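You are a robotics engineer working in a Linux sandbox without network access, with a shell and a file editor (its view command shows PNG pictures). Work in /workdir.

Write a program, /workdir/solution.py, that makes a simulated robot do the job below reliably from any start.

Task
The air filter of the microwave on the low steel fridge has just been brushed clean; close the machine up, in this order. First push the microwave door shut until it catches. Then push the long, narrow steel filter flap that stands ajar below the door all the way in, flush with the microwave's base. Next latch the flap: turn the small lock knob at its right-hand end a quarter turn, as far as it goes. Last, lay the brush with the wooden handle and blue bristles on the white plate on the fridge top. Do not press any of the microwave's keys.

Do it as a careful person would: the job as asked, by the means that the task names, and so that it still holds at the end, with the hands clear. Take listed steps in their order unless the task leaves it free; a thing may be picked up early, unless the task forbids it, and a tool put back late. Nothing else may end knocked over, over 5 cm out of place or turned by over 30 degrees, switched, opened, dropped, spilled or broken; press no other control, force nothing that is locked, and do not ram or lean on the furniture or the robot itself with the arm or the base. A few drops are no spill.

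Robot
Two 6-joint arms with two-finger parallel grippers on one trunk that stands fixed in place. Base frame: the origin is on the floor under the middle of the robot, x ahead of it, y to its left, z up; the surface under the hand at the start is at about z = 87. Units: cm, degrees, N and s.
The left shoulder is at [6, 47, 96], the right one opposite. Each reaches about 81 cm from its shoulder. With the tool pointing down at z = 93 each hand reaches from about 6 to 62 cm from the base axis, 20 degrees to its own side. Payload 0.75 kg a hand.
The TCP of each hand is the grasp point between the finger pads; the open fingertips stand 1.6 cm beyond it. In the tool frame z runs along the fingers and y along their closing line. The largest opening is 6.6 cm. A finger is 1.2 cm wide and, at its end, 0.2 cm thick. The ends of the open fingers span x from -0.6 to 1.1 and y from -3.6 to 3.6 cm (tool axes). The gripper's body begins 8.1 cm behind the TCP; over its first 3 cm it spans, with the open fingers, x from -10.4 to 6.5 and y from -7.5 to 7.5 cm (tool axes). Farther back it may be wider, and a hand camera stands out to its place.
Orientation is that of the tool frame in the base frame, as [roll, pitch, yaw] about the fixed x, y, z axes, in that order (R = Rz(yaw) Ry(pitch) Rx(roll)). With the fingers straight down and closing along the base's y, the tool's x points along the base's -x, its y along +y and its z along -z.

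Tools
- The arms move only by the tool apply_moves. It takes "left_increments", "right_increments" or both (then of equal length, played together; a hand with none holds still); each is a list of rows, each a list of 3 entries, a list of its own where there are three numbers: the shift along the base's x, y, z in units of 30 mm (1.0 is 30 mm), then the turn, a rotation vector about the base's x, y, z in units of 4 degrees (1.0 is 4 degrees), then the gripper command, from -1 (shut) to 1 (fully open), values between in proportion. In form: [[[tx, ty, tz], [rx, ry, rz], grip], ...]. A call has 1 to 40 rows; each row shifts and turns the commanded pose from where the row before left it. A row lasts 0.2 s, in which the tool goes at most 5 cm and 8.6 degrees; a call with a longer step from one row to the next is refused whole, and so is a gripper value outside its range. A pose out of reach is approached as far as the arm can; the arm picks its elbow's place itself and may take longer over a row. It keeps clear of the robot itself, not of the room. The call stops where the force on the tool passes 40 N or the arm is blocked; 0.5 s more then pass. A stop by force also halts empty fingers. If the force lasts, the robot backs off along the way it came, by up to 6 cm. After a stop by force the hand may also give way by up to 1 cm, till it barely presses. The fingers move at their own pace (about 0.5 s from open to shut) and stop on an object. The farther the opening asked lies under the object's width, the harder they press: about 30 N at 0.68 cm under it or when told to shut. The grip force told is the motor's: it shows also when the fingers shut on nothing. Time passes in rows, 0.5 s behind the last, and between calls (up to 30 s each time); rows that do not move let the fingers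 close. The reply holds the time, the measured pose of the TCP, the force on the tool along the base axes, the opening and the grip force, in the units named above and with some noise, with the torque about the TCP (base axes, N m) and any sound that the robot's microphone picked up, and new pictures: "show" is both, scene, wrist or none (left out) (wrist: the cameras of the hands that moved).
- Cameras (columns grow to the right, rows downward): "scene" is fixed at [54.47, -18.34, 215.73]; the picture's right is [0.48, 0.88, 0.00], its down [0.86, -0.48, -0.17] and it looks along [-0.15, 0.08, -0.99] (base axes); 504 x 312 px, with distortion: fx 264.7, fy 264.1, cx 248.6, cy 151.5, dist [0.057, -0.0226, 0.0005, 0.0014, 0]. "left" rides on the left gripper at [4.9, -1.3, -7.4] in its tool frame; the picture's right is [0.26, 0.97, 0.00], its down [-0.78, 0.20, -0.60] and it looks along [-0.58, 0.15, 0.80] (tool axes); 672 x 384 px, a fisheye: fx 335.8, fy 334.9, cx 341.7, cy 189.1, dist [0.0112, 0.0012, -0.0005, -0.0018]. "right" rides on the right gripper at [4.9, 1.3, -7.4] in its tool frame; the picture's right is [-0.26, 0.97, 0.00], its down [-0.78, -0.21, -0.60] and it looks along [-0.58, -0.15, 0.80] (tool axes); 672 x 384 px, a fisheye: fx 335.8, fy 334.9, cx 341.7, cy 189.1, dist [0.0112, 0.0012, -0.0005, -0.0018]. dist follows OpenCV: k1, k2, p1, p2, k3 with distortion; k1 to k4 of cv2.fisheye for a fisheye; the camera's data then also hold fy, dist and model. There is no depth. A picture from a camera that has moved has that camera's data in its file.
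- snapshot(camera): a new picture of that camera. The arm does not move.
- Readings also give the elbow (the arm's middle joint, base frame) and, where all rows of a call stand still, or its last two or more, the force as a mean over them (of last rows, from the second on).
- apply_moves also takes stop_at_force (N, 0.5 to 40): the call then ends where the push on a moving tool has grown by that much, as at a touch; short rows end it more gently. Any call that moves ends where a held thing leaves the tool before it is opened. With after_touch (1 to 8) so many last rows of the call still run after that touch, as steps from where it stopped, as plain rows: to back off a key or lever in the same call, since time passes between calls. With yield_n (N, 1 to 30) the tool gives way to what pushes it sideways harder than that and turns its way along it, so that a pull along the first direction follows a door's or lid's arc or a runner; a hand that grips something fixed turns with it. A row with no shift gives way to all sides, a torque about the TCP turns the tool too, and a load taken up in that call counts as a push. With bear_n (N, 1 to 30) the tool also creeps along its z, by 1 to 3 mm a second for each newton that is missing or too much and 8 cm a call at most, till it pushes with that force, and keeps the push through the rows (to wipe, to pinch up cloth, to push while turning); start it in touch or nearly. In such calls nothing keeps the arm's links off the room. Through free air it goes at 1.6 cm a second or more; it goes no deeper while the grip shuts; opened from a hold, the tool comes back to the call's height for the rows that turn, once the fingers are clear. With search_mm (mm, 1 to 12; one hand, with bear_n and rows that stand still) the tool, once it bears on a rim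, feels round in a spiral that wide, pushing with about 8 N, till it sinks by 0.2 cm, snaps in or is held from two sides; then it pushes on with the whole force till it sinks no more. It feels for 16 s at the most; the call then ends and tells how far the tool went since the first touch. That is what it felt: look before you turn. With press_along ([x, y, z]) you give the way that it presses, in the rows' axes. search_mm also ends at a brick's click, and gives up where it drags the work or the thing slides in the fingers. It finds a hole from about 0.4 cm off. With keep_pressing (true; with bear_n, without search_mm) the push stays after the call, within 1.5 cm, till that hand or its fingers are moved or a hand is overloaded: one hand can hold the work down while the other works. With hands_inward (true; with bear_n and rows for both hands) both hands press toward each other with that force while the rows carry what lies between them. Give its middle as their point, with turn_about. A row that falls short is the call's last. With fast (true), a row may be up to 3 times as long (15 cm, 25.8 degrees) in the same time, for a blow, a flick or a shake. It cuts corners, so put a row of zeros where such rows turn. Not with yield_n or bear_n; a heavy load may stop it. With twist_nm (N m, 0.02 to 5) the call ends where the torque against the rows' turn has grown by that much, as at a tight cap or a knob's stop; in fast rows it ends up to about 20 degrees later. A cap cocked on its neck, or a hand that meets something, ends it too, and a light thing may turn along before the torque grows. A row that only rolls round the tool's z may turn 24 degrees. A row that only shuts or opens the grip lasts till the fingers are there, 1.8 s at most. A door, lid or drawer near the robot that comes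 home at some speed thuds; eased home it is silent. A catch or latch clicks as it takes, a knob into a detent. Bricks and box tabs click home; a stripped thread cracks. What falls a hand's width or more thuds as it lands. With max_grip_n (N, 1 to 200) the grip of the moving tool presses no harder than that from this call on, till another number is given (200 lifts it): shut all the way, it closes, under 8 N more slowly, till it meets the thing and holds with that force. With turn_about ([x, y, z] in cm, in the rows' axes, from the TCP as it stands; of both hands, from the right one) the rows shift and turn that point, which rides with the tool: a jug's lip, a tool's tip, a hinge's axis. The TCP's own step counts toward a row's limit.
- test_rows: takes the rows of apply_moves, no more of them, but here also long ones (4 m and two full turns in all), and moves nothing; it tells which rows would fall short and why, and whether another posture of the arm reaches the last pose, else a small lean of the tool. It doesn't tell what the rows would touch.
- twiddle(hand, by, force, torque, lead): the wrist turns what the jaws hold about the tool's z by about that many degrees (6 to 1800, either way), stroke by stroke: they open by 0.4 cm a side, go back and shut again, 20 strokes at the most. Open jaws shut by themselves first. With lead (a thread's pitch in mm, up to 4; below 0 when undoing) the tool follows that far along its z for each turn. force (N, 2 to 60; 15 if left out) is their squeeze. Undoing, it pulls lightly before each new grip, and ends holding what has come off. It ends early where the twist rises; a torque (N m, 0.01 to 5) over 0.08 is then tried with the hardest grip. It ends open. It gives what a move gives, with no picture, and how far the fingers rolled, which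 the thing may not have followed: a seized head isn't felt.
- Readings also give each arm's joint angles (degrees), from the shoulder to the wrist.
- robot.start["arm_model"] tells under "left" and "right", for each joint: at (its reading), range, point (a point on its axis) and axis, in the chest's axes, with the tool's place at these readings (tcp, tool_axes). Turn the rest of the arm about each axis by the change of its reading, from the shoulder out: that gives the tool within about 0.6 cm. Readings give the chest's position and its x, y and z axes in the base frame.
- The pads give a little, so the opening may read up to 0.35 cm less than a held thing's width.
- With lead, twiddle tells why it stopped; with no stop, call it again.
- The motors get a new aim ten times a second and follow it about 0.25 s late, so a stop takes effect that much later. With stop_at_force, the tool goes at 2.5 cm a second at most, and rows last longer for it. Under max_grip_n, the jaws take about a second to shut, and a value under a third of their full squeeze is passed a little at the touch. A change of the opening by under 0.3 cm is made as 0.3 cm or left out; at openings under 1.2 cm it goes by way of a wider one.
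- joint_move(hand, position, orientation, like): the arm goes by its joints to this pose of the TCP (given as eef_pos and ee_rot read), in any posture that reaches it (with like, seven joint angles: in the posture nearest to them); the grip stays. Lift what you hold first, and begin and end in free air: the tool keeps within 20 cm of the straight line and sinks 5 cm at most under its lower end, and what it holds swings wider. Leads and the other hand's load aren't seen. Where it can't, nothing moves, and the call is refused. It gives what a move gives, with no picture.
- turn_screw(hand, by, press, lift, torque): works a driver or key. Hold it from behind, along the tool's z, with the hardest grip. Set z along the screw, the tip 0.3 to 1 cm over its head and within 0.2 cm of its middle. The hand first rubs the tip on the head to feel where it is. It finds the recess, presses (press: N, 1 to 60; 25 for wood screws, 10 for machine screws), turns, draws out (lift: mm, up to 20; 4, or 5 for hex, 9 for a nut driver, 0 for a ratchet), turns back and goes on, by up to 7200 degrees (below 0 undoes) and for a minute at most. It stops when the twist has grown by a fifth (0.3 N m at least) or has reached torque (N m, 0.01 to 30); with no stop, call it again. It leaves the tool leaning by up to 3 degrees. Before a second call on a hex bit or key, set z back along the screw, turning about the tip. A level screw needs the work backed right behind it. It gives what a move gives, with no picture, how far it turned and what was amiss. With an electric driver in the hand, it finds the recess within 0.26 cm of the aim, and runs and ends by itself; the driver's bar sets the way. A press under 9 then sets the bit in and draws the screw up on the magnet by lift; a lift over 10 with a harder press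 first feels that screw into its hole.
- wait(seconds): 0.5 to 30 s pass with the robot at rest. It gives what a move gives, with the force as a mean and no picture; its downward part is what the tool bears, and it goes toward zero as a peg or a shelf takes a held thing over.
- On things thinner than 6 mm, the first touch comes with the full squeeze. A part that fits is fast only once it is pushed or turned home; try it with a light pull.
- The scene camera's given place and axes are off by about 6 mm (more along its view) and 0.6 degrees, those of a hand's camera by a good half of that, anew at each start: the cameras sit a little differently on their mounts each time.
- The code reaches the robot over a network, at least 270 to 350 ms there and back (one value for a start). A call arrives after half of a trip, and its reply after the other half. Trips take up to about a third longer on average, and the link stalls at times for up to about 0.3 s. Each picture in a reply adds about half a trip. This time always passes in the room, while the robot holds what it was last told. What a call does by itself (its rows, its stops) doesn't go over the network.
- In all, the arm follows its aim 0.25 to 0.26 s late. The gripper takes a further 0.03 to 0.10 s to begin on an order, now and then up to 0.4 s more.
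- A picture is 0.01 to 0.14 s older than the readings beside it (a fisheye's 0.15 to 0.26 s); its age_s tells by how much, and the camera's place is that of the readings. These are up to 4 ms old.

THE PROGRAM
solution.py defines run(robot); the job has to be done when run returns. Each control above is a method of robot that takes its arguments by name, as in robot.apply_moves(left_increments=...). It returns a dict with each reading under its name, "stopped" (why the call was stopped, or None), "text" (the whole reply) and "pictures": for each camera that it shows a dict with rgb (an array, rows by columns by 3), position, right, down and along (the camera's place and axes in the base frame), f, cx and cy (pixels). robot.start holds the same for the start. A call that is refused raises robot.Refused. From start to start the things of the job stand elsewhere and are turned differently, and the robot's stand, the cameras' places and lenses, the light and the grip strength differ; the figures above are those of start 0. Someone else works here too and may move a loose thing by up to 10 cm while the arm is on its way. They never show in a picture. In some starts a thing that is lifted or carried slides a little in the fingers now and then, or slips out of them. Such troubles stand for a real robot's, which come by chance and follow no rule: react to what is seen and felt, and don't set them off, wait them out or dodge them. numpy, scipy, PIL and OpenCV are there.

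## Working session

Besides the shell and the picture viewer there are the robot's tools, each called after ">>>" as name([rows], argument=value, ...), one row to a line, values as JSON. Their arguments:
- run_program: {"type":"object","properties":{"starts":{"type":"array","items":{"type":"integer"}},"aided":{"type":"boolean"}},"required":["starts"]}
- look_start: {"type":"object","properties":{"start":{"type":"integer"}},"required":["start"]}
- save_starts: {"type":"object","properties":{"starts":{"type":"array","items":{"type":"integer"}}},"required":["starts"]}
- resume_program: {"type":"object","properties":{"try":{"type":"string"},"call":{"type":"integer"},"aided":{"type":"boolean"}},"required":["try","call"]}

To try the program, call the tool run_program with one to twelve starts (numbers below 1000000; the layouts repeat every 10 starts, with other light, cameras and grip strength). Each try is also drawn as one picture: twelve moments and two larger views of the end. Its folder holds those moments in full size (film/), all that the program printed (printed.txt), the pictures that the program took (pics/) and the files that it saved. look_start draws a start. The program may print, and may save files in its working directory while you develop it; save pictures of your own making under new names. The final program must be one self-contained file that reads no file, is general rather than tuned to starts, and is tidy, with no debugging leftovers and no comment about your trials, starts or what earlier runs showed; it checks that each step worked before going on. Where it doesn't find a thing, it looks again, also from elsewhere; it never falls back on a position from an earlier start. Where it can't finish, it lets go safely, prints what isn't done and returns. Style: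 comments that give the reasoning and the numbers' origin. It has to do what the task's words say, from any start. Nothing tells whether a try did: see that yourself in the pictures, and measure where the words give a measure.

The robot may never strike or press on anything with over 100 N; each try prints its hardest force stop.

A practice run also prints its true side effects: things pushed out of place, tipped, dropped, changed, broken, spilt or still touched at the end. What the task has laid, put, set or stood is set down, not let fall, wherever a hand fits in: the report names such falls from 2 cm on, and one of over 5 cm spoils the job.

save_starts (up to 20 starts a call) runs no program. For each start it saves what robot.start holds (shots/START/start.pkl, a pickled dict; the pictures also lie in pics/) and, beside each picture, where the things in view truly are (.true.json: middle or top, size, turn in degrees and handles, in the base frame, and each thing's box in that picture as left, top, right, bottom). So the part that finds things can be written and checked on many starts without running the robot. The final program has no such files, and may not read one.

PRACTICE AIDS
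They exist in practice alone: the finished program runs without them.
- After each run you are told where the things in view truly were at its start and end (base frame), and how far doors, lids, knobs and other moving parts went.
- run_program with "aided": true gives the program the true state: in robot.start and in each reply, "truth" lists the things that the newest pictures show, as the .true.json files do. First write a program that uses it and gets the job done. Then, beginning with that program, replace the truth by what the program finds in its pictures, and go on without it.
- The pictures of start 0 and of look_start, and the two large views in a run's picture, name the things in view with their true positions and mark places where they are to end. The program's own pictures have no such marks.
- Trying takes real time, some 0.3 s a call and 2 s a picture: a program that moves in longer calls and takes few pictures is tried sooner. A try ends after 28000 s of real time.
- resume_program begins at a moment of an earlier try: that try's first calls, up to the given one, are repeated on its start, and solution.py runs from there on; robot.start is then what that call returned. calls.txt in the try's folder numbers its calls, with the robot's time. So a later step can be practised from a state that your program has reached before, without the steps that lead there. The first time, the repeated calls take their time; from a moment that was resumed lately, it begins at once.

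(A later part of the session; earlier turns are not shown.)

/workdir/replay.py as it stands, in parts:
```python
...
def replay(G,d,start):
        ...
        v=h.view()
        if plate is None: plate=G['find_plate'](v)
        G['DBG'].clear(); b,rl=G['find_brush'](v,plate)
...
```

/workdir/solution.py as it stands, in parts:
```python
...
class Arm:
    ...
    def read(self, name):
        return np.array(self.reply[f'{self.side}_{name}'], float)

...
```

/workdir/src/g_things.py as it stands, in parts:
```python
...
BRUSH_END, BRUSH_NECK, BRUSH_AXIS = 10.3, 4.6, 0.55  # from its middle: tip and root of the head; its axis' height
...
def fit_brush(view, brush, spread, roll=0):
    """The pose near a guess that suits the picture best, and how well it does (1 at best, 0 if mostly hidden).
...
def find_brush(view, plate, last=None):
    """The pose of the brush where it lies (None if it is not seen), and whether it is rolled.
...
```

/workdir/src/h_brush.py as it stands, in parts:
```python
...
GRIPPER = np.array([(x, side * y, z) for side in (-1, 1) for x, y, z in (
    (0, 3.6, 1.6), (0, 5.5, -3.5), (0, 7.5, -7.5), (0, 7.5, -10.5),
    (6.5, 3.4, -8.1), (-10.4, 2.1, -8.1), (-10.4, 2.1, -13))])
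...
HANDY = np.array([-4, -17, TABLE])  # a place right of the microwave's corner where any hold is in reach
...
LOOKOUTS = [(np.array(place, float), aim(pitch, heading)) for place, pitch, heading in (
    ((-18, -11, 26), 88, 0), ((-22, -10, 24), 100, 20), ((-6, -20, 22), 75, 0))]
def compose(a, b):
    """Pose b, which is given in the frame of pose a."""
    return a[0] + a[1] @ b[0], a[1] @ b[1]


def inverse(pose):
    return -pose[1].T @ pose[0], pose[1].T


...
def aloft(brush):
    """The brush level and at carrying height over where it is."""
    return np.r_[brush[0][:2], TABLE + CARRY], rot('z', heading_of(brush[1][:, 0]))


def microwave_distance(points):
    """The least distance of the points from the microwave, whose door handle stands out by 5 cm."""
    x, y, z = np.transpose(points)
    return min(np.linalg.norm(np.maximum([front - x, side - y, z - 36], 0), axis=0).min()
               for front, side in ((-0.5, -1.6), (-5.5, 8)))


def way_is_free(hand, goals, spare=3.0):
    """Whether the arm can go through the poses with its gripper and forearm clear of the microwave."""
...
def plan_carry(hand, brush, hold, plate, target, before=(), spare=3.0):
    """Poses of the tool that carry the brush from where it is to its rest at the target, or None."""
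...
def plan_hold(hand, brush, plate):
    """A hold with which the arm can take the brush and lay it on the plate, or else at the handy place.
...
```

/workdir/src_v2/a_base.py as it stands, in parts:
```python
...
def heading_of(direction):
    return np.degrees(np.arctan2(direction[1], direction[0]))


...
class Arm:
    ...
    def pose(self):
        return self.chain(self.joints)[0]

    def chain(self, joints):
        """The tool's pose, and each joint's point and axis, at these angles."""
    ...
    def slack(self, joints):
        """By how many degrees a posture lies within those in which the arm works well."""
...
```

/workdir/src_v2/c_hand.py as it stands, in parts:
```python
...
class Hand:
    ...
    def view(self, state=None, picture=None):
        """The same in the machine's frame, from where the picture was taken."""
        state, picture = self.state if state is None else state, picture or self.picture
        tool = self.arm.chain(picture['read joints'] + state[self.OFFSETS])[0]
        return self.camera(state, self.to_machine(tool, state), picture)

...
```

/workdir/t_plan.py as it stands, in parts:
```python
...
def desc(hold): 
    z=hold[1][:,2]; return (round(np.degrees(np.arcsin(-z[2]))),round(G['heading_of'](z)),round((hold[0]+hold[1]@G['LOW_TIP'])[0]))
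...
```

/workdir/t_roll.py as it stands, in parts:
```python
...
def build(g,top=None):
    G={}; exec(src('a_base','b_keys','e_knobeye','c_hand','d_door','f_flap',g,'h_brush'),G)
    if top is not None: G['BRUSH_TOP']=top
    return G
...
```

>>> run_program(starts=[870,36001,4412,250123,9944,61875,1206,333337,758,84219,505,17172])

```text
start 870: the program ran to its end; ended at 173 s after 95 calls; force stops 0; side effects: none; picture: runs/030_start870/film.png
truly, at the start (base frame, cm): microwave door middle [37.5, 20.7, 107.2], turned to 20.0 degrees (shut 0.0, open 105.0); air filter flap middle [39.8, 15.0, 88.6], turned to 15.0 degrees (shut 0.0, open 60.0); filter lock knob middle [32.8, -9.1, 88.7], turned to 90.0 degrees (shut 0.0, open 90.0); pastry brush middle [44.7, -24.8, 87.6], turned 60.0 degrees; side plate middle [67.2, -33.7, 88.0], turned 167.0 degrees; defrost key middle [44.0, -5.2, 113.8], slid to -0.0 (shut 0.0, open 0.2); half power key middle [44.0, -5.2, 111.8], slid to -0.0 (shut 0.0, open 0.2); number five key middle [44.0, -7.5, 106.1], slid to -0.0 (shut 0.0, open 0.2); medium power key middle [44.0, -5.2, 109.7], slid to -0.0 (shut 0.0, open 0.2); full power key middle [44.0, -5.2, 107.7], slid to -0.0 (shut 0.0, open 0.2); double portion key middle [44.0, -5.2, 96.2], slid to -0.0 (shut 0.0, open 0.2)
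truly, at the end (base frame, cm): microwave door middle [44.9, 19.4, 107.2], turned to 0.0 degrees (shut 0.0, open 105.0); pastry brush middle [66.4, -33.8, 89.5], turned 13.0 degrees; side plate middle [67.2, -33.7, 88.0], turned 167.0 degrees; double portion key middle [44.0, -5.2, 96.2], slid to -0.0 (shut 0.0, open 0.2); wing dish middle [59.3, 18.4, 95.7], turned -90.0 degrees
truly, parts that move: microwave door turns from 0 (shut) to 105 (open) degrees: 20 at the start, 0 to 20 on the way, 0 at the end; air filter flap turns from 0 (shut) to 60 (open) degrees: 15 at the start, -0 to 15 on the way, 0 at the end; filter lock knob turns from 0 (shut) to 90 (open) degrees: 90 at the start, -0 to 90 on the way, -0 at the end; defrost key slides from 0 (shut) to 2 (open) mm: -0 at the start, -0 to -0 on the way, -0 at the end; half power key slides from 0 (shut) to 2 (open) mm: -0 at the start, -0 to -0 on the way, -0 at the end; number five key slides from 0 (shut) to 2 (open) mm: -0 at the start, -0 to -0 on the way, -0 at the end; medium power key slides from 0 (shut) to 2 (open) mm: -0 at the start, -0 to -0 on the way, -0 at the end; full power key slides from 0 (shut) to 2 (open) mm: -0 at the start, -0 to -0 on the way, -0 at the end
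The door is shut, the flap is in and latched, and the brush lies on the plate.

start 36001: the program ran to its end; ended at 207 s after 110 calls; force stops 0; side effects: none; picture: runs/030_start36001/film.png
truly, at the start (base frame, cm): microwave door middle [42.5, 20.7, 107.2], turned to 20.0 degrees (shut 0.0, open 105.0); air filter flap middle [44.8, 15.0, 88.6], turned to 15.0 degrees (shut 0.0, open 60.0); filter lock knob middle [37.8, -9.1, 88.7], turned to 90.0 degrees (shut 0.0, open 90.0); pastry brush middle [41.9, -25.0, 87.6], turned -55.0 degrees; side plate middle [65.2, -28.3, 88.0], turned 81.0 degrees
truly, at the end (base frame, cm): microwave door middle [49.9, 19.4, 107.2], turned to 0.0 degrees (shut 0.0, open 105.0); pastry brush middle [63.3, -28.8, 89.3], turned 20.0 degrees; side plate middle [65.2, -28.3, 88.0], turned 81.0 degrees; half power key middle [49.0, -5.2, 111.8], slid to -0.0 (shut 0.0, open 0.2); medium power key middle [49.0, -5.2, 109.7], slid to -0.0 (shut 0.0, open 0.2); full power key middle [49.0, -5.2, 107.7], slid to -0.0 (shut 0.0, open 0.2); chicken drumette middle [64.3, 18.6, 96.6], turned 115.0 degrees; wing dish middle [64.3, 18.4, 95.7], turned -90.0 degrees
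truly, parts that move: microwave door turns from 0 (shut) to 105 (open) degrees: 20 at the start, 0 to 20 on the way, 0 at the end; air filter flap turns from 0 (shut) to 60 (open) degrees: 15 at the start, 0 to 15 on the way, 0 at the end; filter lock knob turns from 0 (shut) to 90 (open) degrees: 90 at the start, -0 to 90 on the way, -0 at the end; number two key slides from 0 (shut) to 2 (open) mm: -0 at the start, -0 to -0 on the way, -0 at the end; number four key slides from 0 (shut) to 2 (open) mm: -0 at the start, -0 to -0 on the way, -0 at the end; number six key slides from 0 (shut) to 2 (open) mm: -0 at the start, -0 to -0 on the way, -0 at the end; number one key slides from 0 (shut) to 2 (open) mm: -0 at the start, -0 to -0 on the way, -0 at the end; number three key slides from 0 (shut) to 2 (open) mm: -0 at the start, -0 to -0 on the way, -0 at the end
Once more: the brush is not where it was.
The door is shut, the flap is in and latched, and the brush lies on the plate.

start 4412: the program ran to its end; ended at 163 s after 91 calls; force stops 0; side effects: none; picture: runs/030_start4412/film.png
truly, at the start (base frame, cm): microwave door middle [42.5, 20.7, 107.2], turned to 20.0 degrees (shut 0.0, open 105.0); air filter flap middle [44.8, 15.0, 88.6], turned to 15.0 degrees (shut 0.0, open 60.0); filter lock knob middle [37.8, -9.1, 88.7], turned to 90.0 degrees (shut 0.0, open 90.0); pastry brush middle [47.7, -20.8, 87.6], turned -162.0 degrees; side plate middle [73.4, -30.4, 88.0], turned -26.0 degrees; number two key middle [49.0, -9.7, 113.1], slid to -0.0 (shut 0.0, open 0.2); number four key middle [49.0, -9.7, 109.6], slid to -0.0 (shut 0.0, open 0.2); number six key middle [49.0, -9.7, 106.1], slid to -0.0 (shut 0.0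, open 0.2); number eight key middle [49.0, -9.7, 102.5], slid to -0.0 (shut 0.0, open 0.2); number zero key middle [49.0, -9.7, 99.0], slid to -0.0 (shut 0.0, open 0.2); ten more seconds key middle [49.0, -8.6, 96.2], slid to -0.0 (shut 0.0, open 0.2); chicken drumette middle [60.2, 23.4, 96.4], turned 33.0 degrees
truly, at the end (base frame, cm): microwave door middle [49.9, 19.4, 107.2], turned to 0.0 degrees (shut 0.0, open 105.0); pastry brush middle [73.9, -30.0, 89.5], turned -166.0 degrees; side plate middle [73.4, -30.4, 88.0], turned -26.0 degrees; wing dish middle [64.2, 18.4, 95.7], turned -90.0 degrees
truly, parts that move: microwave door turns from 0 (shut) to 105 (open) degrees: 20 at the start, 0 to 20 on the way, 0 at the end; air filter flap turns from 0 (shut) to 60 (open) degrees: 15 at the start, 0 to 15 on the way, 0 at the end; filter lock knob turns from 0 (shut) to 90 (open) degrees: 90 at the start, -0 to 90 on the way, -0 at the end; number two key slides from 0 (shut) to 2 (open) mm: -0 at the start, -0 to -0 on the way, -0 at the end; number four key slides from 0 (shut) to 2 (open) mm: -0 at the start, -0 to -0 on the way, -0 at the end; number six key slides from 0 (shut) to 2 (open) mm: -0 at the start, -0 to -0 on the way, -0 at the end; number eight key slides from 0 (shut) to 2 (open) mm: -0 at the start, -0 to -0 on the way, -0 at the end; number zero key slides from 0 (shut) to 2 (open) mm: -0 at the start, -0 to -0 on the way, -0 at the end
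The door is shut, the flap is in and latched, and the brush lies on the plate.

start 250123: the program ran to its end; ended at 162 s after 87 calls; force stops 0; side effects: none; picture: runs/030_start250123/film.png
truly, at the start (base frame, cm): microwave door middle [37.5, 20.7, 107.2], turned to 20.0 degrees (shut 0.0, open 105.0); air filter flap middle [39.8, 15.0, 88.6], turned to 15.0 degrees (shut 0.0, open 60.0); filter lock knob middle [32.8, -9.1, 88.7], turned to 90.0 degrees (shut 0.0, open 90.0); pastry brush middle [40.4, -25.9, 87.6], turned -150.0 degrees; side plate middle [65.5, -26.0, 88.0], turned 3.0 degrees; half power key middle [44.0, -5.2, 111.8], slid to -0.0 (shut 0.0, open 0.2); medium power key middle [44.0, -5.2, 109.7], slid to -0.0 (shut 0.0, open 0.2); full power key middle [44.0, -5.2, 107.7], slid to -0.0 (shut 0.0, open 0.2); time key middle [44.0, -5.2, 104.9], slid to -0.0 (shut 0.0, open 0.2); chicken wing flat middle [55.9, 16.8, 96.3], turned -66.0 degrees
truly, at the end (base frame, cm): microwave door middle [44.9, 19.4, 107.2], turned to 0.0 degrees (shut 0.0, open 105.0); pastry brush middle [66.2, -25.7, 89.5], turned -160.0 degrees; side plate middle [65.6, -26.0, 88.0], turned 3.0 degrees; half power key middle [44.0, -5.2, 111.8], slid to -0.0 (shut 0.0, open 0.2); medium power key middle [44.0, -5.2, 109.7], slid to -0.0 (shut 0.0, open 0.2); full power key middle [44.0, -5.2, 107.7], slid to -0.0 (shut 0.0, open 0.2); time key middle [44.0, -5.2, 104.9], slid to -0.0 (shut 0.0, open 0.2); chicken drumette middle [59.3, 18.6, 96.6], turned 115.0 degrees; wing dish middle [59.3, 18.4, 95.7], turned -90.0 degrees; chicken wing flat middle [62.8, 19.5, 96.5], turned -70.0 degrees
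truly, parts that move: microwave door turns from 0 (shut) to 105 (open) degrees: 20 at the start, -0 to 20 on the way, 0 at the end; air filter flap turns from 0 (shut) to 60 (open) degrees: 15 at the start, -0 to 15 on the way, 0.1 at the end; filter lock knob turns from 0 (shut) to 90 (open) degrees: 90 at the start, -0 to 90 on the way, -0 at the end; half power key slides from 0 (shut) to 2 (open) mm: -0 at the start, -0 to -0 on the way, -0 at the end; medium power key slides from 0 (shut) to 2 (open) mm: -0 at the start, -0 to -0 on the way, -0 at the end; full power key slides from 0 (shut) to 2 (open) mm: -0 at the start, -0 to -0 on the way, -0 at the end; time key slides from 0 (shut) to 2 (open) mm: -0 at the start, -0 to -0 on the way, -0 at the end; number two key slides from 0 (shut) to 2 (open) mm: -0 at the start, -0 to -0 on the way, -0 at the end
The door is shut, the flap is in and latched, and the brush lies on the plate.

start 9944: the program ran to its end; ended at 195 s after 102 calls; force stops 0; side effects: none; picture: runs/030_start9944/film.png
truly, at the start (base frame, cm): microwave door middle [42.5, 20.7, 107.2], turned to 20.0 degrees (shut 0.0, open 105.0); air filter flap middle [44.8, 15.0, 88.6], turned to 15.0 degrees (shut 0.0, open 60.0); filter lock knob middle [37.8, -9.1, 88.7], turned to 90.0 degrees (shut 0.0, open 90.0); pastry brush middle [43.8, -25.9, 87.6], turned 93.0 degrees; side plate middle [66.8, -26.9, 88.0], turned 84.0 degrees; medium power key middle [49.0, -5.2, 109.7], slid to -0.0 (shut 0.0, open 0.2); full power key middle [49.0, -5.2, 107.7], slid to -0.0 (shut 0.0, open 0.2); time key middle [49.0, -5.2, 104.9], slid to -0.0 (shut 0.0, open 0.2)
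truly, at the end (base frame, cm): microwave door middle [49.9, 19.4, 107.2], turned to 0.0 degrees (shut 0.0, open 105.0); pastry brush middle [65.7, -27.1, 89.4], turned 19.0 degrees; side plate middle [66.9, -26.9, 88.0], turned 84.0 degrees; half power key middle [49.0, -5.2, 111.8], slid to -0.0 (shut 0.0, open 0.2); medium power key middle [49.0, -5.2, 109.7], slid to -0.0 (shut 0.0, open 0.2); full power key middle [49.0, -5.2, 107.7], slid to -0.0 (shut 0.0, open 0.2); chicken drumette middle [57.4, 15.7, 96.5], turned 110.0 degrees; chicken wing flat middle [60.9, 16.8, 96.3], turned -66.0 degrees; wing dish middle [64.2, 18.4, 95.7], turned -90.0 degrees; chicken wing flat middle [65.3, 12.1, 96.4], turned -166.0 degrees
truly, parts that move: microwave door turns from 0 (shut) to 105 (open) degrees: 20 at the start, 0 to 20 on the way, 0 at the end; air filter flap turns from 0 (shut) to 60 (open) degrees: 15 at the start, -0 to 15 on the way, 0 at the end; filter lock knob turns from 0 (shut) to 90 (open) degrees: 90 at the start, -0 to 90 on the way, -0 at the end; medium power key slides from 0 (shut) to 2 (open) mm: -0 at the start, -0 to -0 on the way, -0 at the end; full power key slides from 0 (shut) to 2 (open) mm: -0 at the start, -0 to -0 on the way, -0 at the end; time key slides from 0 (shut) to 2 (open) mm: -0 at the start, -0 to -0 on the way, -0 at the end; number two key slides from 0 (shut) to 2 (open) mm: -0 at the start, -0 to -0 on the way, -0 at the end; number four key slides from 0 (shut) to 2 (open) mm: -0 at the start, -0 to -0 on the way, -0 at the end
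Once more: the brush is not where it was.
The door is shut, the flap is in and latched, and the brush lies on the plate.

start 61875: the program ran to its end; ended at 184 s after 100 calls; force stops 0; side effects: none; picture: runs/030_start61875/film.png
truly, at the start (base frame, cm): microwave door middle [47.5, 20.7, 107.2], turned to 20.0 degrees (shut 0.0, open 105.0); air filter flap middle [49.8, 15.0, 88.6], turned to 15.0 degrees (shut 0.0, open 60.0); filter lock knob middle [42.8, -9.1, 88.7], turned to 90.0 degrees (shut 0.0, open 90.0); pastry brush middle [53.6, -33.1, 87.6], turned 117.0 degrees; side plate middle [76.4, -34.0, 88.0], turned 179.0 degrees; number two key middle [54.0, -9.7, 113.1], slid to -0.0 (shut 0.0, open 0.2); number four key middle [54.0, -9.7, 109.6], slid to -0.0 (shut 0.0, open 0.2); number six key middle [54.0, -9.7, 106.1], slid to -0.0 (shut 0.0, open 0.2); number eight key middle [54.0, -9.7, 102.5], slid to -0.0 (shut 0.0, open 0.2); number zero key middle [54.0, -9.7, 99.0], slid to -0.0 (shut 0.0, open 0.2)
truly, at the end (base frame, cm): microwave door middle [54.9, 19.4, 107.2], turned to 0.0 degrees (shut 0.0, open 105.0); pastry brush middle [76.9, -33.9, 89.5], turned -169.0 degrees; side plate middle [76.4, -34.0, 88.0], turned 179.0 degrees; half power key middle [54.0, -5.2, 111.8], slid to -0.0 (shut 0.0, open 0.2); medium power key middle [54.0, -5.2, 109.7], slid to -0.0 (shut 0.0, open 0.2); full power key middle [54.0, -5.2, 107.7], slid to -0.0 (shut 0.0, open 0.2); chicken drumette middle [62.4, 15.6, 96.5], turned 110.0 degrees; chicken wing flat middle [65.9, 16.8, 96.3], turned -66.0 degrees; wing dish middle [69.3, 18.4, 95.7], turned -90.0 degrees; chicken wing flat middle [70.3,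 12.1, 96.4], turned -166.0 degrees
truly, parts that move: microwave door turns from 0 (shut) to 105 (open) degrees: 20 at the start, -0 to 20 on the way, 0 at the end; air filter flap turns from 0 (shut) to 60 (open) degrees: 15 at the start, -0 to 15 on the way, 0 at the end; filter lock knob turns from 0 (shut) to 90 (open) degrees: 90 at the start, -0 to 90 on the way, 0.1 at the end; number two key slides from 0 (shut) to 2 (open) mm: -0 at the start, -0 to -0 on the way, -0 at the end; number four key slides from 0 (shut) to 2 (open) mm: -0 at the start, -0 to -0 on the way, -0 at the end; number six key slides from 0 (shut) to 2 (open) mm: -0 at the start, -0 to -0 on the way, -0 at the end; number eight key slides from 0 (shut) to 2 (open) mm: -0 at the start, -0 to -0 on the way, -0 at the end; number zero key slides from 0 (shut) to 2 (open) mm: -0 at the start, -0 to -0 on the way, -0 at the end
The door is shut, the flap is in and latched, and the brush lies on the plate.

start 1206: the program ran to its end; ended at 169 s after 92 calls; force stops 0; side effects: none; picture: runs/030_start1206/film.png
truly, at the start (base frame, cm): microwave door middle [42.5, 15.7, 107.2], turned to 20.0 degrees (shut 0.0, open 105.0); air filter flap middle [44.8, 10.0, 88.6], turned to 15.0 degrees (shut 0.0, open 60.0); filter lock knob middle [37.8, -14.1, 88.7], turned to 90.0 degrees (shut 0.0, open 90.0); pastry brush middle [40.2, -34.1, 87.6], turned 44.0 degrees; side plate middle [65.5, -38.8, 88.0], turned 96.0 degrees; half power key middle [49.0, -10.2, 111.8], slid to -0.0 (shut 0.0, open 0.2); medium power key middle [49.0, -10.2, 109.7], slid to -0.0 (shut 0.0, open 0.2); full power key middle [49.0, -10.2, 107.7], slid to -0.0 (shut 0.0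, open 0.2); time key middle [49.0, -10.2, 104.9], slid to -0.0 (shut 0.0, open 0.2); number zero key middle [49.0, -14.7, 99.0], slid to -0.0 (shut 0.0, open 0.2); number nine key middle [49.0, -12.5, 99.0], slid to -0.0 (shut 0.0, open 0.2); ten more seconds key middle [49.0, -13.6, 96.2], slid to -0.0 (shut 0.0, open 0.2); start key middle [49.0, -10.2, 98.8], slid to -0.0 (shut 0.0, open 0.2)
truly, at the end (base frame, cm): microwave door middle [49.9, 14.4, 107.2], turned to 0.0 degrees (shut 0.0, open 105.0); pastry brush middle [64.6, -39.2, 89.4], turned 8.0 degrees; side plate middle [65.6, -38.8, 88.0], turned 96.0 degrees; full power key middle [49.0, -10.2, 107.7], slid to -0.0 (shut 0.0, open 0.2); number zero key middle [49.0, -14.7, 99.0], slid to -0.0 (shut 0.0, open 0.2); number nine key middle [49.0, -12.5, 99.0], slid to -0.0 (shut 0.0, open 0.2); ten more seconds key middle [49.0, -13.6, 96.2], slid to -0.0 (shut 0.0, open 0.2); start key middle [49.0, -10.2, 98.8], slid to -0.0 (shut 0.0, open 0.2); chicken drumette middle [60.2, 18.4, 96.4], turned 33.0 degrees; chicken wing flat middle [60.9, 11.8, 96.3], turned -66.0 degrees; chicken drumette middle [64.3, 13.6, 96.6], turned 115.0 degrees; wing dish middle [64.3, 13.4, 95.7], turned -90.0 degrees
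truly, parts that move: microwave door turns from 0 (shut) to 105 (open) degrees: 20 at the start, 0 to 20 on the way, 0 at the end; air filter flap turns from 0 (shut) to 60 (open) degrees: 15 at the start, -0 to 15 on the way, 0 at the end; filter lock knob turns from 0 (shut) to 90 (open) degrees: 90 at the start, -0 to 90 on the way, 0 at the end; half power key slides from 0 (shut) to 2 (open) mm: -0 at the start, -0 to -0 on the way, -0 at the end; medium power key slides from 0 (shut) to 2 (open) mm: -0 at the start, -0 to -0 on the way, -0 at the end; full power key slides from 0 (shut) to 2 (open) mm: -0 at the start, -0 to -0 on the way, -0 at the end; time key slides from 0 (shut) to 2 (open) mm: -0 at the start, -0 to -0 on the way, -0 at the end; number zero key slides from 0 (shut) to 2 (open) mm: -0 at the start, -0 to -0 on the way, -0 at the end
The door is shut, the flap is in and latched, and the brush lies on the plate.

start 333337: the program ran to its end; ended at 169 s after 97 calls; force stops 0; side effects: none; picture: runs/030_start333337/film.png
truly, at the start (base frame, cm): microwave door middle [37.5, 20.7, 107.2], turned to 20.0 degrees (shut 0.0, open 105.0); air filter flap middle [39.8, 15.0, 88.6], turned to 15.0 degrees (shut 0.0, open 60.0); filter lock knob middle [32.8, -9.1, 88.7], turned to 90.0 degrees (shut 0.0, open 90.0); pastry brush middle [44.3, -30.7, 87.6], turned 74.0 degrees; side plate middle [63.4, -27.6, 88.0], turned 71.0 degrees; chicken wing flat middle [55.9, 16.8, 96.3], turned -66.0 degrees
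truly, at the end (base frame, cm): microwave door middle [44.9, 19.4, 107.2], turned to 0.0 degrees (shut 0.0, open 105.0); pastry brush middle [62.1, -28.1, 89.4], turned 19.0 degrees; side plate middle [63.5, -27.6, 88.0], turned 71.0 degrees; half power key middle [44.0, -5.2, 111.8], slid to -0.0 (shut 0.0, open 0.2); medium power key middle [44.0, -5.2, 109.7], slid to -0.0 (shut 0.0, open 0.2); full power key middle [44.0, -5.2, 107.7], slid to -0.0 (shut 0.0, open 0.2); wing dish middle [59.3, 18.4, 95.7], turned -90.0 degrees; chicken wing flat middle [62.8, 19.6, 96.5], turned -70.0 degrees
truly, parts that move: microwave door turns from 0 (shut) to 105 (open) degrees: 20 at the start, 0 to 20 on the way, 0 at the end; air filter flap turns from 0 (shut) to 60 (open) degrees: 15 at the start, 0 to 15 on the way, 0 at the end; filter lock knob turns from 0 (shut) to 90 (open) degrees: 90 at the start, -0 to 90 on the way, -0 at the end; number two key slides from 0 (shut) to 2 (open) mm: -0 at the start, -0 to -0 on the way, -0 at the end; number four key slides from 0 (shut) to 2 (open) mm: -0 at the start, -0 to -0 on the way, -0 at the end; number six key slides from 0 (shut) to 2 (open) mm: -0 at the start, -0 to -0 on the way, -0 at the end; number one key slides from 0 (shut) to 2 (open) mm: -0 at the start, -0 to -0 on the way, -0 at the end; number three key slides from 0 (shut) to 2 (open) mm: -0 at the start, -0 to -0 on the way, -0 at the end
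The door is shut, the flap is in and latched, and the brush lies on the plate.

start 758: the program ran to its end; ended at 166 s after 93 calls; force stops 0; side effects: none; picture: runs/030_start758/film.png
truly, at the start (base frame, cm): microwave door middle [42.5, 20.7, 107.2], turned to 20.0 degrees (shut 0.0, open 105.0); air filter flap middle [44.8, 15.0, 88.6], turned to 15.0 degrees (shut 0.0, open 60.0); filter lock knob middle [37.8, -9.1, 88.7], turned to 90.0 degrees (shut 0.0, open 90.0); pastry brush middle [39.3, -25.9, 87.6], turned -74.0 degrees; side plate middle [64.2, -30.8, 88.0], turned -112.0 degrees; double portion key middle [49.0, -5.2, 96.2], slid to -0.0 (shut 0.0, open 0.2)
truly, at the end (base frame, cm): microwave door middle [49.9, 19.4, 107.2], turned to 0.0 degrees (shut 0.0, open 105.0); pastry brush middle [62.4, -31.1, 89.3], turned 17.0 degrees; side plate middle [64.3, -30.8, 88.0], turned -112.0 degrees; double portion key middle [49.0, -5.2, 96.2], slid to -0.0 (shut 0.0, open 0.2); wing dish middle [64.3, 18.4, 95.7], turned -90.0 degrees
truly, parts that move: microwave door turns from 0 (shut) to 105 (open) degrees: 20 at the start, 0 to 20 on the way, 0 at the end; air filter flap turns from 0 (shut) to 60 (open) degrees: 15 at the start, -0 to 15 on the way, 0.1 at the end; filter lock knob turns from 0 (shut) to 90 (open) degrees: 90 at the start, -0 to 90 on the way, -0 at the end; double portion key slides from 0 (shut) to 2 (open) mm: -0 at the start, -0 to -0 on the way, -0 at the end; number two key slides from 0 (shut) to 2 (open) mm: -0 at the start, -0 to -0 on the way, -0 at the end; number four key slides from 0 (shut) to 2 (open) mm: -0 at the start, -0 to -0 on the way, -0 at the end; number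 six key slides from 0 (shut) to 2 (open) mm: -0 at the start, -0 to -0 on the way, -0 at the end; number one key slides from 0 (shut) to 2 (open) mm: -0 at the start, -0 to -0 on the way, -0 at the end
The door is shut, the flap is in and latched, and the brush lies on the plate.

start 84219: the program ran to its end; ended at 167 s after 87 calls; force stops 0; side effects: none; picture: runs/030_start84219/film.png
truly, at the start (base frame, cm): microwave door middle [37.5, 20.7, 107.2], turned to 20.0 degrees (shut 0.0, open 105.0); air filter flap middle [39.8, 15.0, 88.6], turned to 15.0 degrees (shut 0.0, open 60.0); filter lock knob middle [32.8, -9.1, 88.7], turned to 90.0 degrees (shut 0.0, open 90.0); pastry brush middle [33.5, -17.8, 87.6], turned -66.0 degrees; side plate middle [61.2, -33.9, 88.0], turned -74.0 degrees; number six key middle [44.0, -9.7, 106.1], slid to -0.0 (shut 0.0, open 0.2); number eight key middle [44.0, -9.7, 102.5], slid to -0.0 (shut 0.0, open 0.2); number zero key middle [44.0, -9.7, 99.0], slid to -0.0 (shut 0.0, open 0.2); ten more seconds key middle [44.0, -8.6, 96.2], slid to -0.0 (shut 0.0, open 0.2)
truly, at the end (base frame, cm): microwave door middle [44.9, 19.4, 107.2], turned to 0.0 degrees (shut 0.0, open 105.0); filter lock knob middle [46.1, -11.0, 88.6], turned to -0.0 degrees (shut 0.0, open 90.0); pastry brush middle [60.3, -34.2, 89.5], turned 15.0 degrees; side plate middle [61.2, -33.9, 88.0], turned -73.0 degrees; wing dish middle [59.2, 18.4, 95.7], turned -90.0 degrees
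truly, parts that move: microwave door turns from 0 (shut) to 105 (open) degrees: 20 at the start, -0 to 20 on the way, 0 at the end; air filter flap turns from 0 (shut) to 60 (open) degrees: 15 at the start, -0 to 15 on the way, 0 at the end; filter lock knob turns from 0 (shut) to 90 (open) degrees: 90 at the start, -0 to 90 on the way, -0 at the end; number six key slides from 0 (shut) to 2 (open) mm: -0 at the start, -0 to -0 on the way, -0 at the end; number eight key slides from 0 (shut) to 2 (open) mm: -0 at the start, -0 to -0 on the way, -0 at the end; number zero key slides from 0 (shut) to 2 (open) mm: -0 at the start, -0 to -0 on the way, -0 at the end; ten more seconds key slides from 0 (shut) to 2 (open) mm: -0 at the start, -0 to -0 on the way, -0 at the end; number two key slides from 0 (shut) to 2 (open) mm: -0 at the start, -0 to -0 on the way, -0 at the end
The door is shut, the flap is in and latched, and the brush lies on the plate.

start 505: the program ran to its end; ended at 251 s after 133 calls; force stops 0; side effects: none; picture: runs/030_start505/film.png
truly, at the start (base frame, cm): microwave door middle [47.5, 20.7, 107.2], turned to 20.0 degrees (shut 0.0, open 105.0); air filter flap middle [49.8, 15.0, 88.6], turned to 15.0 degrees (shut 0.0, open 60.0); filter lock knob middle [42.8, -9.1, 88.7], turned to 90.0 degrees (shut 0.0, open 90.0); pastry brush middle [53.6, -33.1, 87.6], turned 117.0 degrees; side plate middle [76.4, -34.0, 88.0], turned 179.0 degrees; number two key middle [54.0, -9.7, 113.1], slid to -0.0 (shut 0.0, open 0.2); number four key middle [54.0, -9.7, 109.6], slid to -0.0 (shut 0.0, open 0.2); number six key middle [54.0, -9.7, 106.1], slid to -0.0 (shut 0.0, open 0.2); number eight key middle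 [54.0, -9.7, 102.5], slid to -0.0 (shut 0.0, open 0.2); number zero key middle [54.0, -9.7, 99.0], slid to -0.0 (shut 0.0, open 0.2); ten more seconds key middle [54.0, -8.6, 96.2], slid to -0.0 (shut 0.0, open 0.2)
truly, at the end (base frame, cm): microwave door middle [54.9, 19.4, 107.2], turned to 0.0 degrees (shut 0.0, open 105.0); pastry brush middle [73.8, -34.9, 89.2], turned 14.0 degrees; side plate middle [76.5, -34.0, 88.0], turned 179.0 degrees; defrost key middle [54.0, -5.2, 113.8], slid to -0.0 (shut 0.0, open 0.2); half power key middle [54.0, -5.2, 111.8], slid to -0.0 (shut 0.0, open 0.2); medium power key middle [54.0, -5.2, 109.7], slid to -0.0 (shut 0.0, open 0.2); chicken drumette middle [62.4, 15.6, 96.5], turned 110.0 degrees; chicken wing flat middle [65.9, 16.8, 96.3], turned -66.0 degrees; wing dish middle [69.3, 18.4, 95.7], turned -90.0 degrees; chicken wing flat middle [70.3, 12.1, 96.4], turned -166.0 degrees
truly, parts that move: microwave door turns from 0 (shut) to 105 (open) degrees: 20 at the start, -0 to 20 on the way, 0 at the end; air filter flap turns from 0 (shut) to 60 (open) degrees: 15 at the start, -0 to 15 on the way, 0 at the end; filter lock knob turns from 0 (shut) to 90 (open) degrees: 90 at the start, -0 to 90 on the way, -0 at the end; number two key slides from 0 (shut) to 2 (open) mm: -0 at the start, -0 to -0 on the way, -0 at the end; number four key slides from 0 (shut) to 2 (open) mm: -0 at the start, -0 to -0 on the way, -0 at the end; number six key slides from 0 (shut) to 2 (open) mm: -0 at the start, -0 to -0 on the way, -0 at the end; number eight key slides from 0 (shut) to 2 (open) mm: -0 at the start, -0 to -0 on the way, -0 at the end; number zero key slides from 0 (shut) to 2 (open) mm: -0 at the start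, -0 to -0 on the way, -0 at the end
Once more: the brush is not where it was.
Once more: the arm cannot go on with this hold.
The door is shut, the flap is in and latched, and the brush lies on the plate.

start 17172: the program ran to its end; ended at 166 s after 93 calls; force stops 0; side effects: none; picture: runs/030_start17172/film.png
truly, at the start (base frame, cm): microwave door middle [42.5, 20.7, 107.2], turned to 20.0 degrees (shut 0.0, open 105.0); air filter flap middle [44.8, 15.0, 88.6], turned to 15.0 degrees (shut 0.0, open 60.0); filter lock knob middle [37.8, -9.1, 88.7], turned to 90.0 degrees (shut 0.0, open 90.0); pastry brush middle [47.7, -20.8, 87.6], turned -162.0 degrees; side plate middle [73.4, -30.4, 88.0], turned -26.0 degrees; number two key middle [49.0, -9.7, 113.1], slid to -0.0 (shut 0.0, open 0.2); number one key middle [49.0, -7.5, 113.1], slid to -0.0 (shut 0.0, open 0.2); number four key middle [49.0, -9.7, 109.6], slid to -0.0 (shut 0.0, open 0.2); defrost key middle [49.0, -5.2, 113.8], slid to -0.0 (shut 0.0, open 0.2); number three key middle [49.0, -7.5, 109.6], slid to -0.0 (shut 0.0, open 0.2); half power key middle [49.0, -5.2, 111.8], slid to -0.0 (shut 0.0, open 0.2); medium power key middle [49.0, -5.2, 109.7], slid to -0.0 (shut 0.0, open 0.2); number six key middle [49.0, -9.7, 106.1], slid to -0.0 (shut 0.0, open 0.2); number five key middle [49.0, -7.5, 106.1], slid to -0.0 (shut 0.0, open 0.2); full power key middle [49.0, -5.2, 107.7], slid to -0.0 (shut 0.0, open 0.2); time key middle [49.0, -5.2, 104.9], slid to -0.0 (shut 0.0, open 0.2)
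truly, at the end (base frame, cm): microwave door middle [49.9, 19.4, 107.2], turned to 0.0 degrees (shut 0.0, open 105.0); filter lock knob middle [51.0, -11.0, 88.6], turned to 0.0 degrees (shut 0.0, open 90.0); pastry brush middle [74.2, -29.9, 89.5], turned -166.0 degrees; side plate middle [73.4, -30.4, 88.0], turned -26.0 degrees; defrost key middle [49.0, -5.2, 113.8], slid to -0.0 (shut 0.0, open 0.2); half power key middle [49.0, -5.2, 111.8], slid to -0.0 (shut 0.0, open 0.2); medium power key middle [49.0, -5.2, 109.7], slid to -0.0 (shut 0.0, open 0.2); full power key middle [49.0, -5.2, 107.7], slid to -0.0 (shut 0.0, open 0.2); chicken drumette middle [60.2, 23.4, 96.4], turned 33.0 degrees; wing dish middle [64.3, 18.4, 95.7], turned -90.0 degrees; chicken wing flat middle [67.8, 19.5, 96.5], turned -70.0 degrees
truly, parts that move: microwave door turns from 0 (shut) to 105 (open) degrees: 20 at the start, 0 to 20 on the way, 0 at the end; air filter flap turns from 0 (shut) to 60 (open) degrees: 15 at the start, 0 to 15 on the way, 0.1 at the end; filter lock knob turns from 0 (shut) to 90 (open) degrees: 90 at the start, -0 to 90 on the way, 0 at the end; number two key slides from 0 (shut) to 2 (open) mm: -0 at the start, -0 to -0 on the way, -0 at the end; number one key slides from 0 (shut) to 2 (open) mm: -0 at the start, -0 to -0 on the way, -0 at the end; number four key slides from 0 (shut) to 2 (open) mm: -0 at the start, -0 to -0 on the way, -0 at the end; defrost key slides from 0 (shut) to 2 (open) mm: -0 at the start, -0 to -0 on the way, -0 at the end; number three key slides from 0 (shut) to 2 (open) mm: -0 at the start, -0 to -0 on the way, -0 at the end
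The door is shut, the flap is in and latched, and the brush lies on the plate.
```

```bash
cd /workdir && cp solution.py final_v3.py && python3 - <<'X'
from PIL import Image, ImageDraw
import glob, numpy as np
ds=sorted(glob.glob('runs/030_start*'))
W=Image.new('RGB',(4*320,4*200))
for i,d in enumerate(ds):
    c=Image.open(d+'/film.png').convert('RGB').crop((960,400,1280,600))
    ImageDraw.Draw(c).text((200,4),d.split('start')[1],fill='red')
    W.paste(c,((i%4)*320,(i//4)*200))
ds=[d for d in ds if 'not where' in open(d+'/printed.txt').read()]
for i,d in enumerate(ds):
    f=sorted(glob.glob(d+'/pics/*scene*.png'))[1:]
    a,b=(np.asarray(Image.open(x).convert('RGB'),float) for x in f[:2])
    c=Image.fromarray(((a+b)/2).astype('uint8')).resize((320,200))
    ImageDraw.Draw(c).text((4,4),'overlay '+d.split('start')[1],fill='red')
    W.paste(c,(i*320,600))
W.save('pics/ends030.png')
X
md5sum solution.py runs/030_*/solution.py | cut -d' ' -f1 | sort | uniq -c
```

```text
     13 0a892bdd70bdb87ff70ede1fde79dd3e
```

View /workdir/pics/ends030.png

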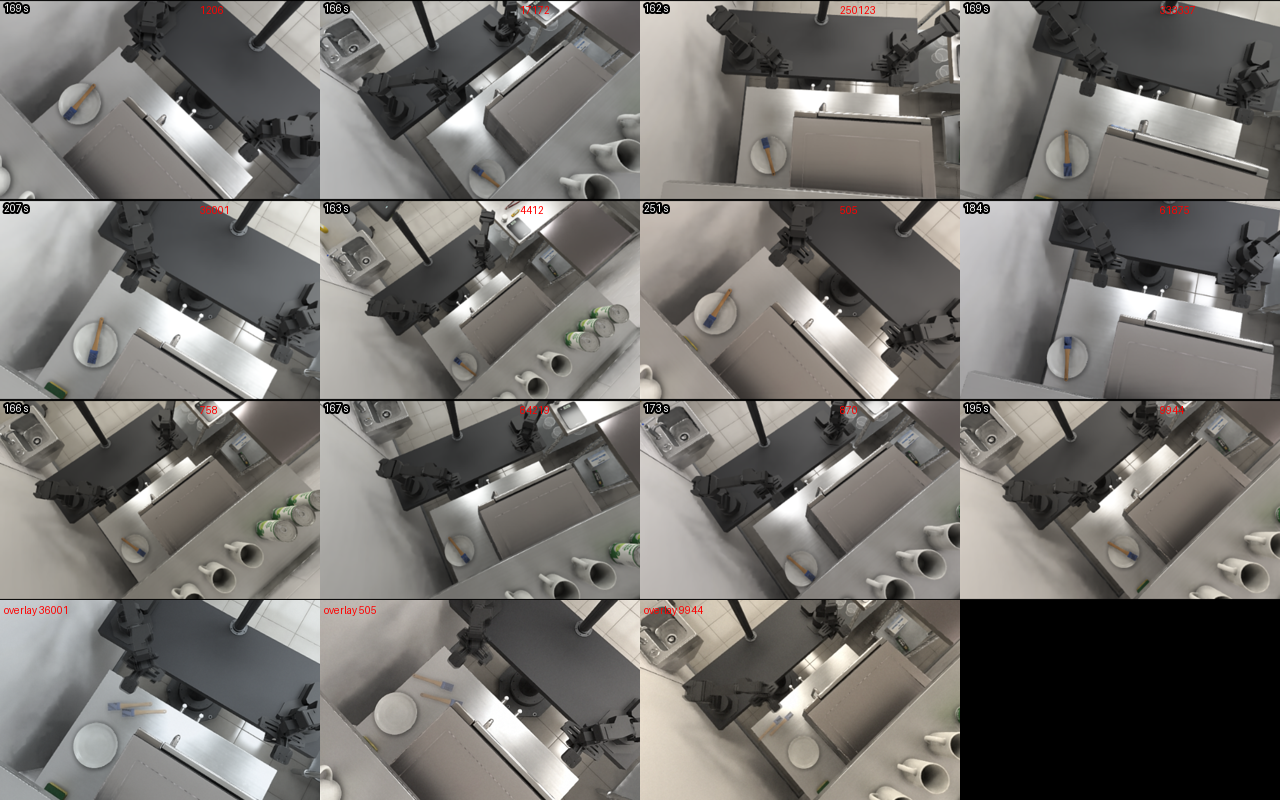

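View /workdir/runs/030_start505/film.png

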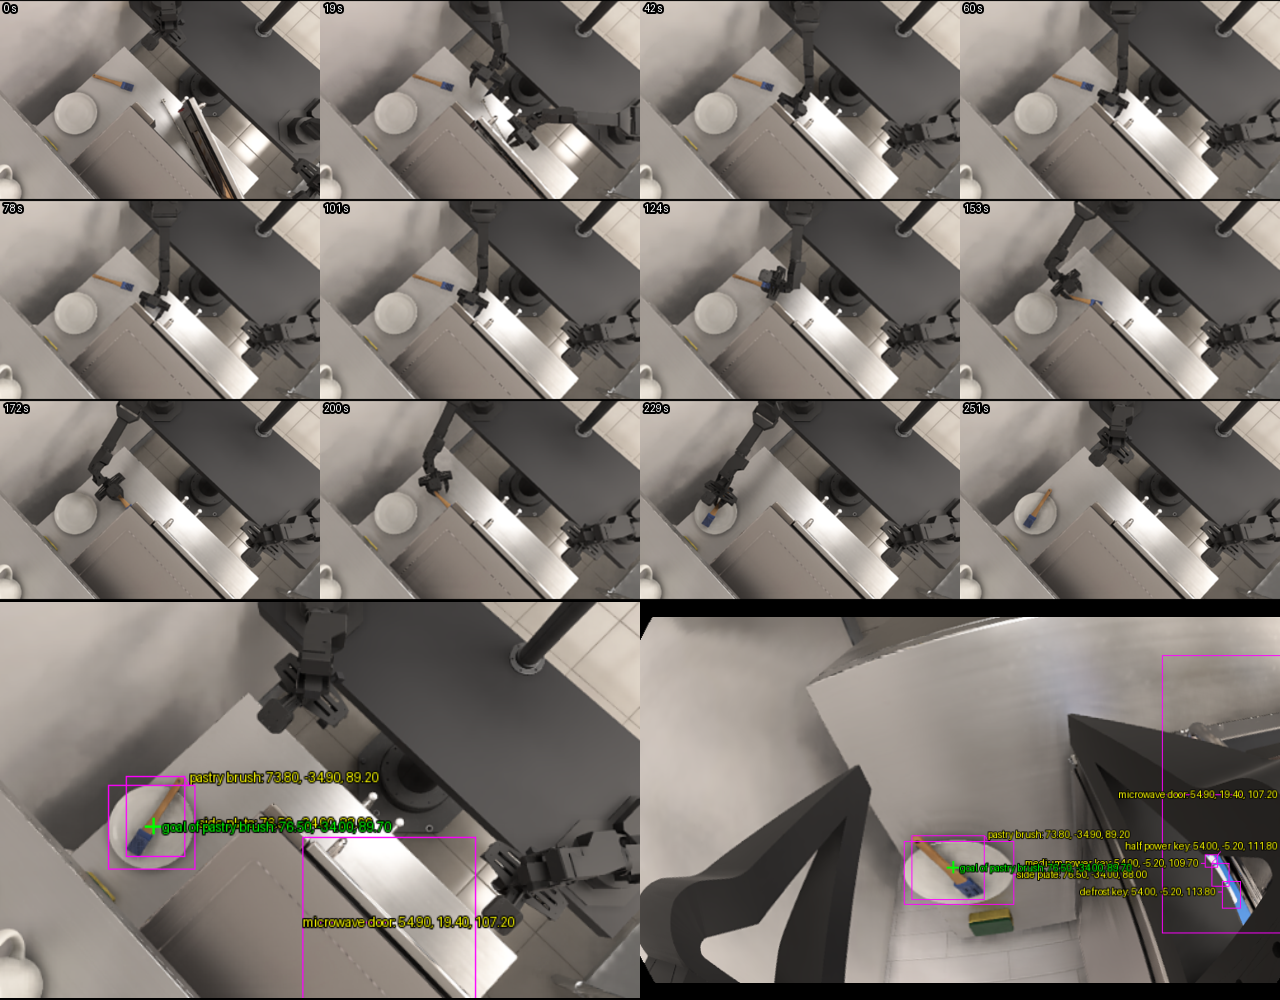

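>>> save_starts(starts=[505])

```text
shots/505: start.pkl, pics/000_scene.true.json, pics/000_right.true.json, pics/000_left.true.json
```

```bash
cd /workdir && ls runs/030_start505/pics | grep png | tail -n +13 | tr '\n' ' '; cat t_plan.py | cut -c1-220 | head -30
```

```text
059_right.png 067_right.png 075_right.png 078_right.png 082_right.png 083_scene.png 085_right.png 088_right.png 094_right.png 096_scene.png 098_right.png 101_right.png 103_right.png 112_right.png 114_scene.png 123_right.png 124_scene.png 126_right.png 128_right.png 131_right.png 140_right.png 141_scene.png 143_right.png 144_scene.png 146_right.png 147_scene.png 160_right.png 161_scene.png from geo import load
from lg import *
import time
G={}; exec(src('a_base','b_keys','e_knobeye','c_hand','d_door','f_flap','g_things','h_brush').replace("\n\n# ------","\n\n# ------"),G)
rot=G['rot']
class R: pass
def hand_for(s):
    st,T=load(s); r=R(); r.start=st; h=G['Hand'](r); pv=T['air filter flap']['pivot']; O=np.array([pv[0]-2.6,pv[1]-51.3,88.68]); h.state=np.r_[O,np.zeros(13)]
    return h,T,O
def put(h,*poses):
    rt=h.route(*poses)
    if rt is None: return False
    h.arm.read_joints=rt[-1]; return True
def desc(hold): 
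    z=hold[1][:,2]; return (round(np.degrees(np.arcsin(-z[2]))),round(G['heading_of'](z)),round((hold[0]+hold[1]@G['LOW_TIP'])[0]))
def plan(h,brush,plate):
    try: ast,hold=G['plan_hold'](h,brush,plate)
    except G['GiveUp']: return None
    tool=G['compose'](brush,ast); ap=[G['backed'](tool,9),tool]; brush=G['compose'](tool,G['inverse'](hold))
    g=G['plan_carry'](h,brush,hold,plate,plate,ap)
    if g is None: return (-1,-1,-1),
    pass; rt=np.array(h.route(*ap,*g)); end=G['compose'](g[-1],G['inverse'](hold))
    return desc(ast),len(g),(end[0]-plate).round(1),'J3min %.0f J5min %.0f'%(rt[:,2].min(),rt[:,4].min())
if __name__=='__main__':
  for s in range(10):
    h,T,O=hand_for(s); b=T['pastry brush']; p=T['side plate']
    ok=put(h,G['LOOKOUTS'][0])
    brush=(np.r_[b['centre'][:2],87]-O,rot('z',b['yaw'])); plate=np.r_[p['centre'][:2],87]-O; t=time.time()
    print(s,ok,brush[0][:2],b['yaw'],plate[:2],plan(h,brush,plate),round(time.time()-t,1))
    print('   ',[G['way_is_free'](h,[l],0) for l in G['LOOKOUTS']], plan(h,(G['HANDY'],rot('z',15)),plate+[6,0,0]), plan(h,(G['HANDY'],rot('z',195)),plate+[6,0,0]))
```

```bash
cd /workdir && cat > t_505.py <<'X'
from replay import *
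from t_plan import desc
G=build('g_things'); plate=None; b=None
globals().update({k:G[k] for k in 'compose inverse heading_of aloft plan_hold plan_carry fit_brush find_brush microwave_distance GRIPPER BRUSH_END HANDY way_is_free at_rest rot between backed LOOKOUTS'.split()})
for n,h in replay(G,'runs/030_start505',505):
    if n<94: continue
    if n>140: break
    v=h.view()
    if plate is None: plate=G['find_plate'](v)
    if n in (94,123):
        b,_=find_brush(v,plate); ast,hold=plan_hold(h,b,plate); print(n,'survey',b[0],round(heading_of(b[1][:,0])),'plate',plate,desc(ast),desc(hold))
    elif n in (112,140):
        b,q=fit_brush(v,compose(h.pose,inverse(hold)),[1,.3,.3,0,8,4]); hold=compose(inverse(b),h.pose)
        print(n,'held',b[0],round(heading_of(b[1][:,0])),q,'slack',h.arm.slack(h.arm.joints),'gripper',microwave_distance(h.pose[0]+GRIPPER@h.pose[1].T),'head',microwave_distance([b[0]+BRUSH_END*b[1][:,0]]),[plan_carry(h,b,hold,plate,t,spare=1) is not None for t in (plate,HANDY)])
        s=aloft(b); print('   first step',way_is_free(h,[compose(s,hold)],1),'away',way_is_free(h,[compose(s,hold),compose((s[0]-[4,7,0],s[1]),hold)],1),h.arm.joints,h.arm.range.T,h.arm.chain(h.arm.joints)[1][2,1]-h.arm.points[1,1])
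    else:
        b,_=find_brush(v,plate,b); print(n,b[0],round(heading_of(b[1][:,0])))
X
python3 t_505.py
```

```text
[True, True, True, False, True, np.float64(0.22163301696186785), np.float64(-0.053235246312260294), True] [ 53.74 -11.08  88.79  -0.56  -1.07  -0.16  -0.06   2.11   0.66   1.82  -0.12  -0.03   0.56  -0.02   0.1    0.13]
94 survey [  3.09 -12.97  -1.68] 120 plate [ 22.85 -23.22  -1.68] (50, -30, 0) (50, 0, 0)
98 [  3.17 -12.8   -1.68] 119
101 [  3.01 -12.87  -1.68] 119
103 [  2.96 -12.95  -1.68] 119
112 held [  2.91 -12.47   1.52] 89 0.95479476 slack 25.16228465232811 gripper 8.379128719448593 head 0.5708121022687851 [False, False]
   first step True away True [ 11.55  37.02  70.16  41.84  69.23 -90.59] [[-175. -104.    2. -175. -105. -175.]
 [ 175.   70.  178.  175.  126.  175.]] 4.566863893487053
123 survey [  2.79 -12.4   -1.68] 91 plate [ 22.85 -23.22  -1.68] (50, -30, 0) (50, 0, 0)
126 [  2.89 -12.12  -1.68] 90
128 [  2.73 -12.04  -1.68] 90
131 [  2.63 -12.04  -1.68] 89
140 held [  2.88 -11.62   1.63] 61 0.9341568 slack 31.551299057369178 gripper 6.983725392912218 head 1.0165308119414518 [True, True]
   first step True away True [ 16.4   25.89  89.17  40.83  41.55 -68.23] [[-175. -104.    2. -175. -105. -175.]
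 [ 175.   70.  178.  175.  126.  175.]] 5.209824011663301
```

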